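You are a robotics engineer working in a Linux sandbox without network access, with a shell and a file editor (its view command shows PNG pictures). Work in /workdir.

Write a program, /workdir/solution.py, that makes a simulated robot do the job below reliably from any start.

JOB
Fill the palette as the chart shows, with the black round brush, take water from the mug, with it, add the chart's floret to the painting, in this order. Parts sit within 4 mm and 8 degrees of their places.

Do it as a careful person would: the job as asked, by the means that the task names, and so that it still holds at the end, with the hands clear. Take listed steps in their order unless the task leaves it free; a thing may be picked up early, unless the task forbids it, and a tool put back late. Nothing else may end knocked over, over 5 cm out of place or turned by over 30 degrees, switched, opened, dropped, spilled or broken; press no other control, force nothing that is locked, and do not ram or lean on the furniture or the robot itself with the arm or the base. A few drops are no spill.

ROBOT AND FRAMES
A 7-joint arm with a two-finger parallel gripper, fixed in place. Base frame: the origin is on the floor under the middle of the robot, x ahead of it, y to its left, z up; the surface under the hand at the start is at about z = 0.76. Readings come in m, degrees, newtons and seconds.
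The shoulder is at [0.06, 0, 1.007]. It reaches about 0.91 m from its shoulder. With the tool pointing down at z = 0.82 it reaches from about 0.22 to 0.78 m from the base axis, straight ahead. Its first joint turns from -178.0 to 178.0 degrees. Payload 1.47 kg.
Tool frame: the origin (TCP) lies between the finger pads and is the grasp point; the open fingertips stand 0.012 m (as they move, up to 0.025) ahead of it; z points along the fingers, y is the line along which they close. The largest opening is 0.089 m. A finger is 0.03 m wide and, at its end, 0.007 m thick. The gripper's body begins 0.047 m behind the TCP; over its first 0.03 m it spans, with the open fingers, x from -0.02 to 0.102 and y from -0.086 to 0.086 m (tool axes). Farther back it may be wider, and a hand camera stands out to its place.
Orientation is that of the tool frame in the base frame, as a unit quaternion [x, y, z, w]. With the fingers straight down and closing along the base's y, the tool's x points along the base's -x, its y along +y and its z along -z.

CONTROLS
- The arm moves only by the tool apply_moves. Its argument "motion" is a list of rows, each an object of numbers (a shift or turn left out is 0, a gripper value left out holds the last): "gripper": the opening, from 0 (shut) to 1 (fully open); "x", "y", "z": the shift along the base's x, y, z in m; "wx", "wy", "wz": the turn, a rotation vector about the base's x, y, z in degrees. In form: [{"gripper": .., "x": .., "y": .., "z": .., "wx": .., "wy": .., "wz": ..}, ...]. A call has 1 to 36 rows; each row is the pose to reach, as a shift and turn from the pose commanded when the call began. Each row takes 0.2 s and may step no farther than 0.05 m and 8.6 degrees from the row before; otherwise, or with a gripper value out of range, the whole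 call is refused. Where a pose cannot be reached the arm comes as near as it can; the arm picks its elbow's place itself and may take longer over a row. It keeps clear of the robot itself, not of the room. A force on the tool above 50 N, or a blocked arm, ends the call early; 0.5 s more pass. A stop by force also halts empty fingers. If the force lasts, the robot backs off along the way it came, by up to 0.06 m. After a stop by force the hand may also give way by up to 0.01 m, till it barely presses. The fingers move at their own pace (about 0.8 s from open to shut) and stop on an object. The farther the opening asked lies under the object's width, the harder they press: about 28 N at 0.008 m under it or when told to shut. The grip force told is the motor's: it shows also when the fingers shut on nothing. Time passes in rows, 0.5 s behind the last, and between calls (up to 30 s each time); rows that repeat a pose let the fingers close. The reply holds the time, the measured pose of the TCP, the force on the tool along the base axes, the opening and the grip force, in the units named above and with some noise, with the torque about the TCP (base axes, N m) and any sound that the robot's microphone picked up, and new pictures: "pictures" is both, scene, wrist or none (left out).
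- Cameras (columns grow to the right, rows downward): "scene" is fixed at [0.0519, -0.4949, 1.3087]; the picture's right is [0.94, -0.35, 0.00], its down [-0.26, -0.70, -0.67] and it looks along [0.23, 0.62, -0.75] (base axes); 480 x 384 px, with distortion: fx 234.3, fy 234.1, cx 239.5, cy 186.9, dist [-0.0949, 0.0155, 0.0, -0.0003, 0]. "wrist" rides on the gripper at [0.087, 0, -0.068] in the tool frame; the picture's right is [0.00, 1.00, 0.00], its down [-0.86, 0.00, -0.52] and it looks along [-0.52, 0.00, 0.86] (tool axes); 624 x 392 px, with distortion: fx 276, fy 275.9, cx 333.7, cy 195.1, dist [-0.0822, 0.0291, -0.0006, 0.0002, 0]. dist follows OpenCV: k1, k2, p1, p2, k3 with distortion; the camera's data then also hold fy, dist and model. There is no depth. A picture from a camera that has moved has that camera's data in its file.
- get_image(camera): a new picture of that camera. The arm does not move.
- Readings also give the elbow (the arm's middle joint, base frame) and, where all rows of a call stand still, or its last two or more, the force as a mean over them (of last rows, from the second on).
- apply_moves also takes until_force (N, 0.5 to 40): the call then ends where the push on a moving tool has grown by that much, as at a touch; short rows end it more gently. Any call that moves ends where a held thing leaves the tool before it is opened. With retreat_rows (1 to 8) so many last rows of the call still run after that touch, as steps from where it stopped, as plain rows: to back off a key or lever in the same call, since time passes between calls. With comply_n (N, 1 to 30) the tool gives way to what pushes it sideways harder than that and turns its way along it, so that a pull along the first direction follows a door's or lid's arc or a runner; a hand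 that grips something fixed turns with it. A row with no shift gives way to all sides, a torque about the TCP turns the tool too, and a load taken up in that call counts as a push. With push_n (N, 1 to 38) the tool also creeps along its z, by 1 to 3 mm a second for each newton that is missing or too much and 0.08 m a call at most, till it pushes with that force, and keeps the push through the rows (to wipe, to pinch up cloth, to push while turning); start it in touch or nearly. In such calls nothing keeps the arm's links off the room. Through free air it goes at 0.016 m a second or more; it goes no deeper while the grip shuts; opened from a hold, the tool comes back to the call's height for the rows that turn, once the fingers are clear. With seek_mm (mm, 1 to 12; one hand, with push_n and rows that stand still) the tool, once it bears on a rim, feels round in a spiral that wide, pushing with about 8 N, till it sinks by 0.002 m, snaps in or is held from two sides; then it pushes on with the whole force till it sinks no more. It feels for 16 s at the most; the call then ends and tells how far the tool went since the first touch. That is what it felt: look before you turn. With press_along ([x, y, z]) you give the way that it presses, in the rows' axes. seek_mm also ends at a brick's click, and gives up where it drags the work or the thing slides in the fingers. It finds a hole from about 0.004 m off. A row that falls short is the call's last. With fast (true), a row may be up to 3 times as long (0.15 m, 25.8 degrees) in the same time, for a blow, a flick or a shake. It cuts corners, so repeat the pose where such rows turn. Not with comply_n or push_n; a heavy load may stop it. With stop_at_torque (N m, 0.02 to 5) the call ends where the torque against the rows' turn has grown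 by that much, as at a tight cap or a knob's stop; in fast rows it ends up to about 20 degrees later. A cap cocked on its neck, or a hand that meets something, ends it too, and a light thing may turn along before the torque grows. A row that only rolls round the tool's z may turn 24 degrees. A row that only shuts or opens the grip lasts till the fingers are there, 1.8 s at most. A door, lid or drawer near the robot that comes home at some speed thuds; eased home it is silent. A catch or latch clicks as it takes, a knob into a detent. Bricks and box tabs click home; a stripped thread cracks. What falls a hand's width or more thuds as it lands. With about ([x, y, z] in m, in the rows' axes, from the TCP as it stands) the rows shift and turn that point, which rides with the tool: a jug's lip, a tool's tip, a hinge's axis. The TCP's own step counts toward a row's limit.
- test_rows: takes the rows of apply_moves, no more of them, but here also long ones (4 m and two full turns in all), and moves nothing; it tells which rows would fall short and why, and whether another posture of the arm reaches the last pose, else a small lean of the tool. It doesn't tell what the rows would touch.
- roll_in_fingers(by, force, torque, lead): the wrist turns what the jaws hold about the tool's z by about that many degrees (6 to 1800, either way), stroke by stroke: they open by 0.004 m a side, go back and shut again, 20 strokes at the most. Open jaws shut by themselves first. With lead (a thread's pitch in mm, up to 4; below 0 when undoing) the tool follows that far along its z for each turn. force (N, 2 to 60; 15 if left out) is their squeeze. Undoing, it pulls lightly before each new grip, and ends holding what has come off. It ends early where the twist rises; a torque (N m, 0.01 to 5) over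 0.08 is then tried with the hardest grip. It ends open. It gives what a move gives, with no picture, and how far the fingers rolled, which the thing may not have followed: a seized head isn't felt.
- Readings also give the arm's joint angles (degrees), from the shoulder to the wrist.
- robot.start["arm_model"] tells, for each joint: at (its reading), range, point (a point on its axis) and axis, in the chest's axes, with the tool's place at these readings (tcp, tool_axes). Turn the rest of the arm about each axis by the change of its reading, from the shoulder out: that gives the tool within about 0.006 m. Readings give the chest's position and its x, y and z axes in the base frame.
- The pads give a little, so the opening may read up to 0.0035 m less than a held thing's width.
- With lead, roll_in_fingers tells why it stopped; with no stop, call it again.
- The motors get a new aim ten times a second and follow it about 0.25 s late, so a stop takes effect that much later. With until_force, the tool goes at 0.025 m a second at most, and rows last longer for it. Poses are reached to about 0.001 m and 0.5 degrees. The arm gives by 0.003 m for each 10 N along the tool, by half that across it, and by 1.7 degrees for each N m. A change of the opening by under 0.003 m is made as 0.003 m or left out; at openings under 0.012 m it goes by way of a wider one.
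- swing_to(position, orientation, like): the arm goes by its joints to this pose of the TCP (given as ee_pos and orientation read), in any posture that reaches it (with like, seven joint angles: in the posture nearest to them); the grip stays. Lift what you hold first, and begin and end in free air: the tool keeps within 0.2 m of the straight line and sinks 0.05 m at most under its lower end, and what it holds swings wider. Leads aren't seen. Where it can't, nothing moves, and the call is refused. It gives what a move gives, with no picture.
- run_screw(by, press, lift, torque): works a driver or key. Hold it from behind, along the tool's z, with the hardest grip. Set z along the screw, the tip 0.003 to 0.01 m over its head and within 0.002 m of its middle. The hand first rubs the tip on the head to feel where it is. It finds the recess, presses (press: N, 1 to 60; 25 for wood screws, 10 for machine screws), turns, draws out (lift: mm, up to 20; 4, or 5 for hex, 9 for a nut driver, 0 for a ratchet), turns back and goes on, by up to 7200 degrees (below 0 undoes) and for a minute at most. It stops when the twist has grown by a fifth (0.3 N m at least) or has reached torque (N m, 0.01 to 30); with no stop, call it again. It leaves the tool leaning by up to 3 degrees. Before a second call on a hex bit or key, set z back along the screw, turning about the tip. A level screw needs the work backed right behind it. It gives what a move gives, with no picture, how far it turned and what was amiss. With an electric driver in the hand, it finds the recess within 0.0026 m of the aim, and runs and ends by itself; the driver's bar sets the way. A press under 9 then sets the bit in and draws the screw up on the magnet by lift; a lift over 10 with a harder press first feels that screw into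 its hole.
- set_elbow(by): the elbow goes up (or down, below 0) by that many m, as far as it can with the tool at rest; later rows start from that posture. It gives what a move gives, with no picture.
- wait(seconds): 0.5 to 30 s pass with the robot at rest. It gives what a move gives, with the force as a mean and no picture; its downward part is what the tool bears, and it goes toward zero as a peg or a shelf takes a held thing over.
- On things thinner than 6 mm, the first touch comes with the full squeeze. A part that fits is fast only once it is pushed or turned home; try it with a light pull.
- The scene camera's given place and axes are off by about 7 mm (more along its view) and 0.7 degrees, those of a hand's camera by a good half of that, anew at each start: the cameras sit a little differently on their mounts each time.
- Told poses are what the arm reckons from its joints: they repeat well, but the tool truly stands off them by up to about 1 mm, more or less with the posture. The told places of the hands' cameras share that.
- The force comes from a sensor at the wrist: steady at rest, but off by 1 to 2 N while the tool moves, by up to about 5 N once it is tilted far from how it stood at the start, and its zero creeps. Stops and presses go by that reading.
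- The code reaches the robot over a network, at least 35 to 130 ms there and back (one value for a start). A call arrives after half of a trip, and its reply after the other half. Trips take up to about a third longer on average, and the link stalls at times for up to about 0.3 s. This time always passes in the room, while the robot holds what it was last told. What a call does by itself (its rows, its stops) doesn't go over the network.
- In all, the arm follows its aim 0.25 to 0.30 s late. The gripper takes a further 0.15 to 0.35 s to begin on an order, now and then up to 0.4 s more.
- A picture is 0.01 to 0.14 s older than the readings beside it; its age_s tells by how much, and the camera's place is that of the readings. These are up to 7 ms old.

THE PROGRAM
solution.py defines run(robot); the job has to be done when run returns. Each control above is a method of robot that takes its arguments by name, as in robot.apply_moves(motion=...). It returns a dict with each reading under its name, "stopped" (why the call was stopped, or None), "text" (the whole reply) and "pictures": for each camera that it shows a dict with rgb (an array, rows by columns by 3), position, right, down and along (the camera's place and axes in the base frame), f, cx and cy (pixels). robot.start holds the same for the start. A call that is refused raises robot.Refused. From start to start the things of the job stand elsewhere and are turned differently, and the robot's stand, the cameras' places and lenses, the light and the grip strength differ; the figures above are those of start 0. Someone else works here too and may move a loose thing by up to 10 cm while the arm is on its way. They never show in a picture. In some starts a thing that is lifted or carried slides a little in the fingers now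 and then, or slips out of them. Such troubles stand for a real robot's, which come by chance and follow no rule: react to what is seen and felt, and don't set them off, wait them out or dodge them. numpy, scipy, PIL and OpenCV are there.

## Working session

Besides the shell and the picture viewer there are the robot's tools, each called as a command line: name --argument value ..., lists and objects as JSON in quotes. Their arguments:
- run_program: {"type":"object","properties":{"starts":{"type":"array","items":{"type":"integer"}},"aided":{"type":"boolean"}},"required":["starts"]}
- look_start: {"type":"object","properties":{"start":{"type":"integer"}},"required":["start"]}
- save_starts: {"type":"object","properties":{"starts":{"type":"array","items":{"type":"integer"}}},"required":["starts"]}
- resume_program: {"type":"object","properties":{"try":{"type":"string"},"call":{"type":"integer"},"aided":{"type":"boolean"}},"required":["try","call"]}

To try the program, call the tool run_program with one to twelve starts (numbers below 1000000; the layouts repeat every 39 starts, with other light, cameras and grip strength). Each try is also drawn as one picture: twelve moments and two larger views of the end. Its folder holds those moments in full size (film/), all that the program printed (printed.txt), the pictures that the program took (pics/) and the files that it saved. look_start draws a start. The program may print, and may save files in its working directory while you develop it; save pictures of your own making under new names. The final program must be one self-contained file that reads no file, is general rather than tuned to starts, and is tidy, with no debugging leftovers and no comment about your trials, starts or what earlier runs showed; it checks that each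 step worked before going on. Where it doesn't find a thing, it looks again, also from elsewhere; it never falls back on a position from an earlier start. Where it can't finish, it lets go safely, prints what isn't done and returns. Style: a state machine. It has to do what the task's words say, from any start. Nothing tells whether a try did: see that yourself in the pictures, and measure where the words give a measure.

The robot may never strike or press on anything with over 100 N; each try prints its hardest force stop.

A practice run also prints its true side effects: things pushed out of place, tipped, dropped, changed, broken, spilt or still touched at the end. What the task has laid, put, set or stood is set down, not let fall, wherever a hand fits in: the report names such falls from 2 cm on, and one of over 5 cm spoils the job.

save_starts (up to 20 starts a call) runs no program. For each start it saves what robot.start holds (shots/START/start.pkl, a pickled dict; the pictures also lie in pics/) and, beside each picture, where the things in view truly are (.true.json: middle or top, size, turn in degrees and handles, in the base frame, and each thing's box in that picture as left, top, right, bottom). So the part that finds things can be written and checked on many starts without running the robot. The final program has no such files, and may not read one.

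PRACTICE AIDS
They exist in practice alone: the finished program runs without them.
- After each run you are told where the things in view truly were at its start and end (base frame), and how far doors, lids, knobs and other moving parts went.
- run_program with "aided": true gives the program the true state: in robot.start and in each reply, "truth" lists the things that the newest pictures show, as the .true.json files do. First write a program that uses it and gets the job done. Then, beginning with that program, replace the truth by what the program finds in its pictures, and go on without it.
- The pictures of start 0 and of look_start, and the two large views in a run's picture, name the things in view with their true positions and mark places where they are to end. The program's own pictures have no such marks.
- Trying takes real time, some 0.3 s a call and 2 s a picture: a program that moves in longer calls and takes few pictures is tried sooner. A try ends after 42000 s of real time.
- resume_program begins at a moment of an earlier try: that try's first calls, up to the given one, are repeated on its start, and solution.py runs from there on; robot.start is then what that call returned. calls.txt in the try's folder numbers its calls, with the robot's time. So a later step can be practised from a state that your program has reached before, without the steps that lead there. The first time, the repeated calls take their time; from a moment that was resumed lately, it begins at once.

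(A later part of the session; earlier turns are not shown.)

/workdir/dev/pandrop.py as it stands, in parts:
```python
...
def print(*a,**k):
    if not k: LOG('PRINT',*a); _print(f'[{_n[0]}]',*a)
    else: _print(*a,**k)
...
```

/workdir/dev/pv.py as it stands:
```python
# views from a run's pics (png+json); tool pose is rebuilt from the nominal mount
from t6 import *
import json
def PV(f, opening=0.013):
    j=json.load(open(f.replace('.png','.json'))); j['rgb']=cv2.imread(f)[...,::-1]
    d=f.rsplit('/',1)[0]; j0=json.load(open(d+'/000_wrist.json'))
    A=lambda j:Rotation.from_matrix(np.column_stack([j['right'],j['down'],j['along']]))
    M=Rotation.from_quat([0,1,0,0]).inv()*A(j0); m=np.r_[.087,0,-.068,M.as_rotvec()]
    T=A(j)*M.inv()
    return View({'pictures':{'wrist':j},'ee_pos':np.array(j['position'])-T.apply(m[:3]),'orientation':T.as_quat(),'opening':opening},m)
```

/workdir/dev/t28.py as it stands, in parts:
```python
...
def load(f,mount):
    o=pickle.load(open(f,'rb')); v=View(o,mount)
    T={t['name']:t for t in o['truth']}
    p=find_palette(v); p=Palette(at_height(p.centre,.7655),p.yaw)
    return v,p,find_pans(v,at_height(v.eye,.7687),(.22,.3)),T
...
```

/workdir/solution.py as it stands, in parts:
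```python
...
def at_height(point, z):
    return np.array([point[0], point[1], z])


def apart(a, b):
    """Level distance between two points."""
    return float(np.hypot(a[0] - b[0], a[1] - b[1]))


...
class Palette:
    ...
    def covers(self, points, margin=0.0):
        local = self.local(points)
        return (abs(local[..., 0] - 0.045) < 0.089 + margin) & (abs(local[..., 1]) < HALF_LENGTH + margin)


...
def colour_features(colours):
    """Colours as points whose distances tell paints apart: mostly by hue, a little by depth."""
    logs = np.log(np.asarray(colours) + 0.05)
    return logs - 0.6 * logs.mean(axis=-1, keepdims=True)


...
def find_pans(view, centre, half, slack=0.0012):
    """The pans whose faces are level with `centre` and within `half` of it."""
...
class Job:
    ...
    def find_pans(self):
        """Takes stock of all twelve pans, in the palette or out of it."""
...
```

View /workdir/v/b.png

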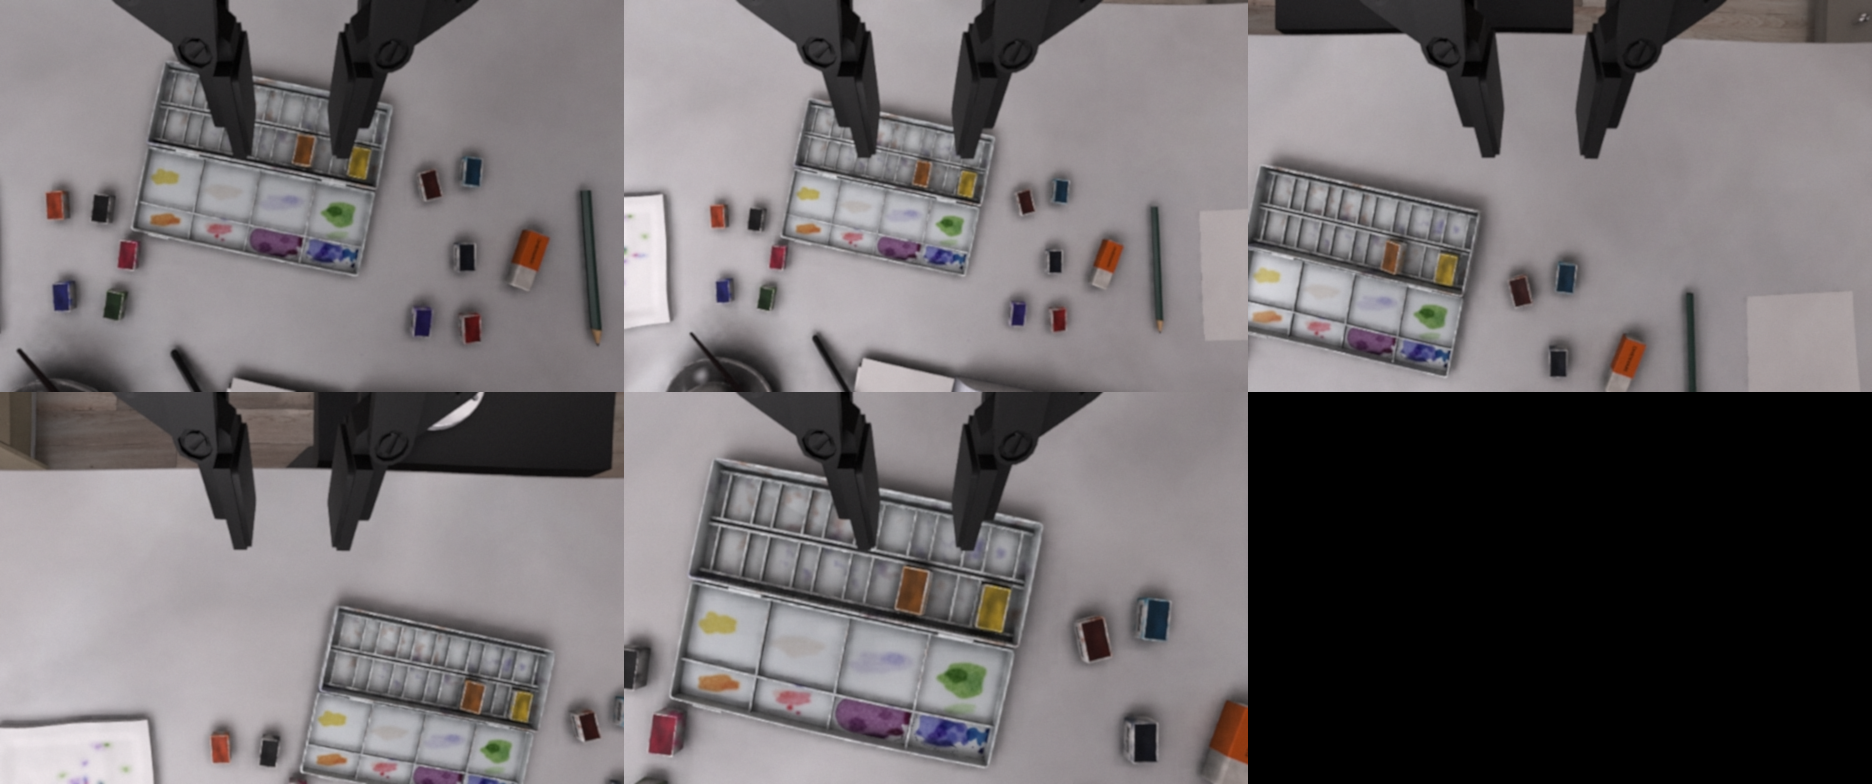

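View /workdir/runs/042_start134/film.png

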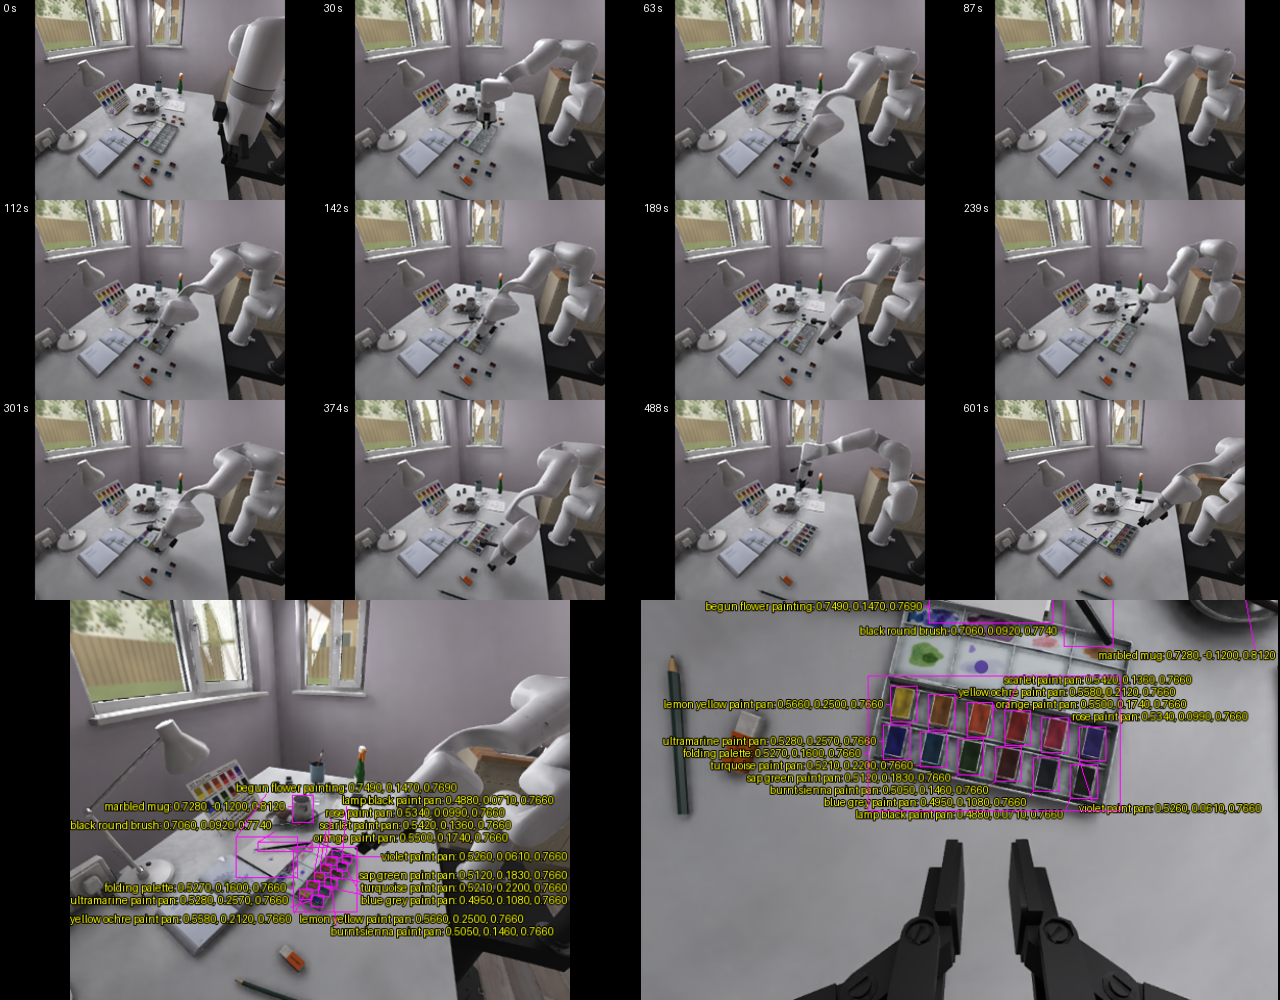

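```bash
cd /workdir; cat > dev/t36.py <<'EOF'
from pv import *
for s,c in ((124,(.524,.054)),(128,(.575,.054)),(129,(.575,.053)),(132,(.523,-.047)),(134,(.526,.156))):
    pal=Palette(np.array([*c,.766]),-11)
    fs=[f for f in sorted(glob.glob(f'runs/042_start{s}/pics/*wrist.json')) if json.load(open(f))['along'][2]<-.95 and abs(json.load(open(f))['position'][2]-1.046)<.02]
    def pans(files):
        out=[]
        for f in files:
            v=PV(f.replace('.json','.png'),0)
            out+=[p for p in find_pans(v,at_height(v.eye,.7687),(.22,.3)) if not pal.covers(p.centre)]
        return out
    a,b=pans(fs[:3]),pans(fs[3:6])
    moved=[p for p in b if min(apart(p.centre,q.centre) for q in a)>.015]
    print(s,[f[-14:-11] for f in fs[:6]],[round(1e3*apart(p.centre,min(a,key=lambda q:np.linalg.norm(colour_features(q.colour)-colour_features(p.colour))).centre)) for p in moved])
EOF
python3 dev/t36.py; cmp solution.py runs/042_start135/solution.py && echo final-ok
```

```text
124 ['024', '029', '031', '105', '107', '111'] [77, 77]
128 ['028', '029', '031', '098', '099', '104'] [66, 67]
129 ['028', '029', '031', '153', '155', '159'] []
132 ['032', '037', '042', '083', '084', '089'] [63, 63]
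134 ['024', '025', '027', '096', '098', '099'] [85, 84]
final-ok
```

```bash
cd /workdir; python3 - <<'EOF'
import glob,json
from PIL import Image
fs=sorted(glob.glob('runs/042_start129/pics/*_wrist.png'))
i=[k for k,f in enumerate(fs) if '153_' in f][0]
sel=[[f for f in fs if '028_' in f][0],fs[i-1],fs[i],fs[i+3]]
for f in fs[i-2:i+6]:
    j=json.load(open(f[:-4]+'.json')); print(f[-13:], [round(v,3) for v in j['position']])
im=Image.new('RGB',(624*2,392*2))
for k,f in enumerate(sel): im.paste(Image.open(f),((k%2)*624,(k//2)*392))
im.save('v/c.png')
EOF
```

```text
147_wrist.png [0.621, 0.103, 0.918]
148_wrist.png [0.7, -0.119, 0.918]
153_wrist.png [0.512, 0.067, 1.034]
155_wrist.png [0.535, 0.236, 1.034]
159_wrist.png [0.491, -0.103, 1.033]
160_wrist.png [0.569, -0.124, 0.947]
170_wrist.png [0.626, -0.131, 0.881]
171_wrist.png [0.626, -0.122, 0.889]
```

View /workdir/v/c.png

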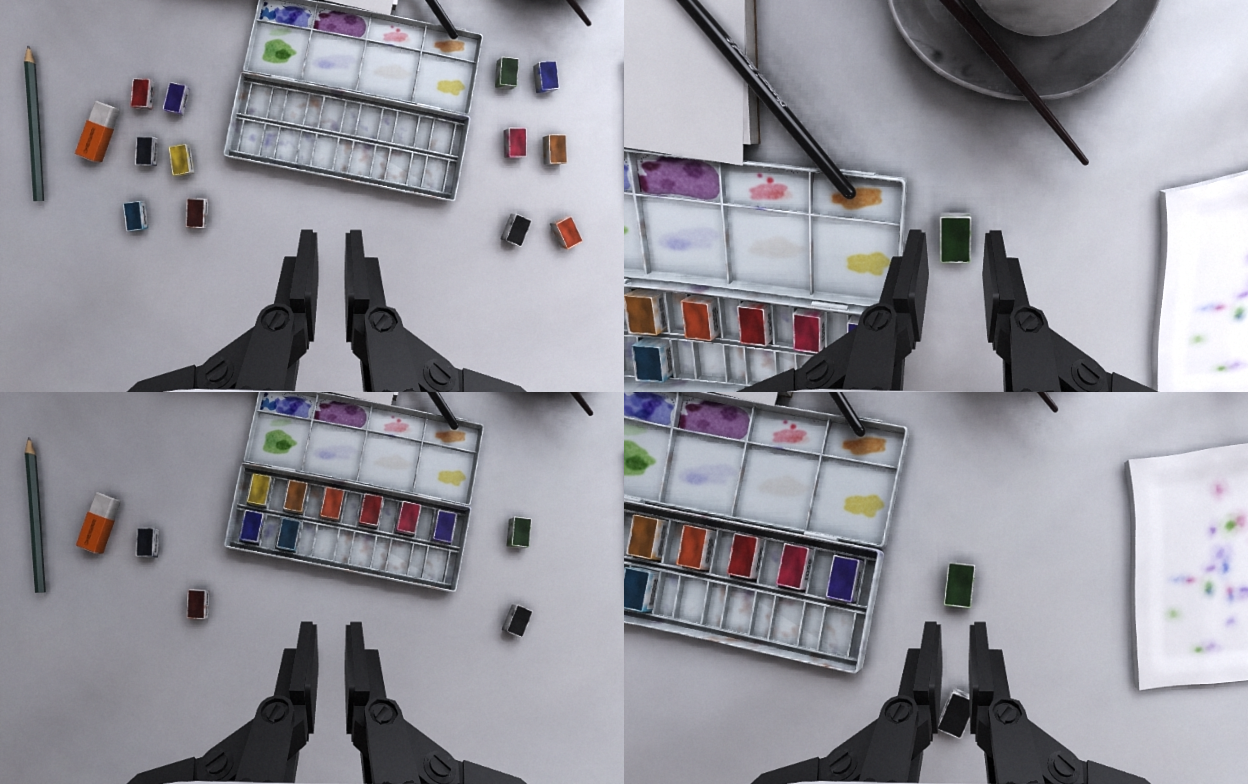

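```bash
cd /workdir; cmp solution.py runs/042_start135/solution.py && python3 -m py_compile solution.py && echo "final build intact"; grep -c -E "LOG|truth|pickle" solution.py; cat runs/042_*/printed.txt | sort | uniq -c
```

```text
final build intact
0
      4 GRIP_PAN: the fingers missed the pan
      1 GRIP_PAN: the pan is not where it was
     12 The job is done.
```

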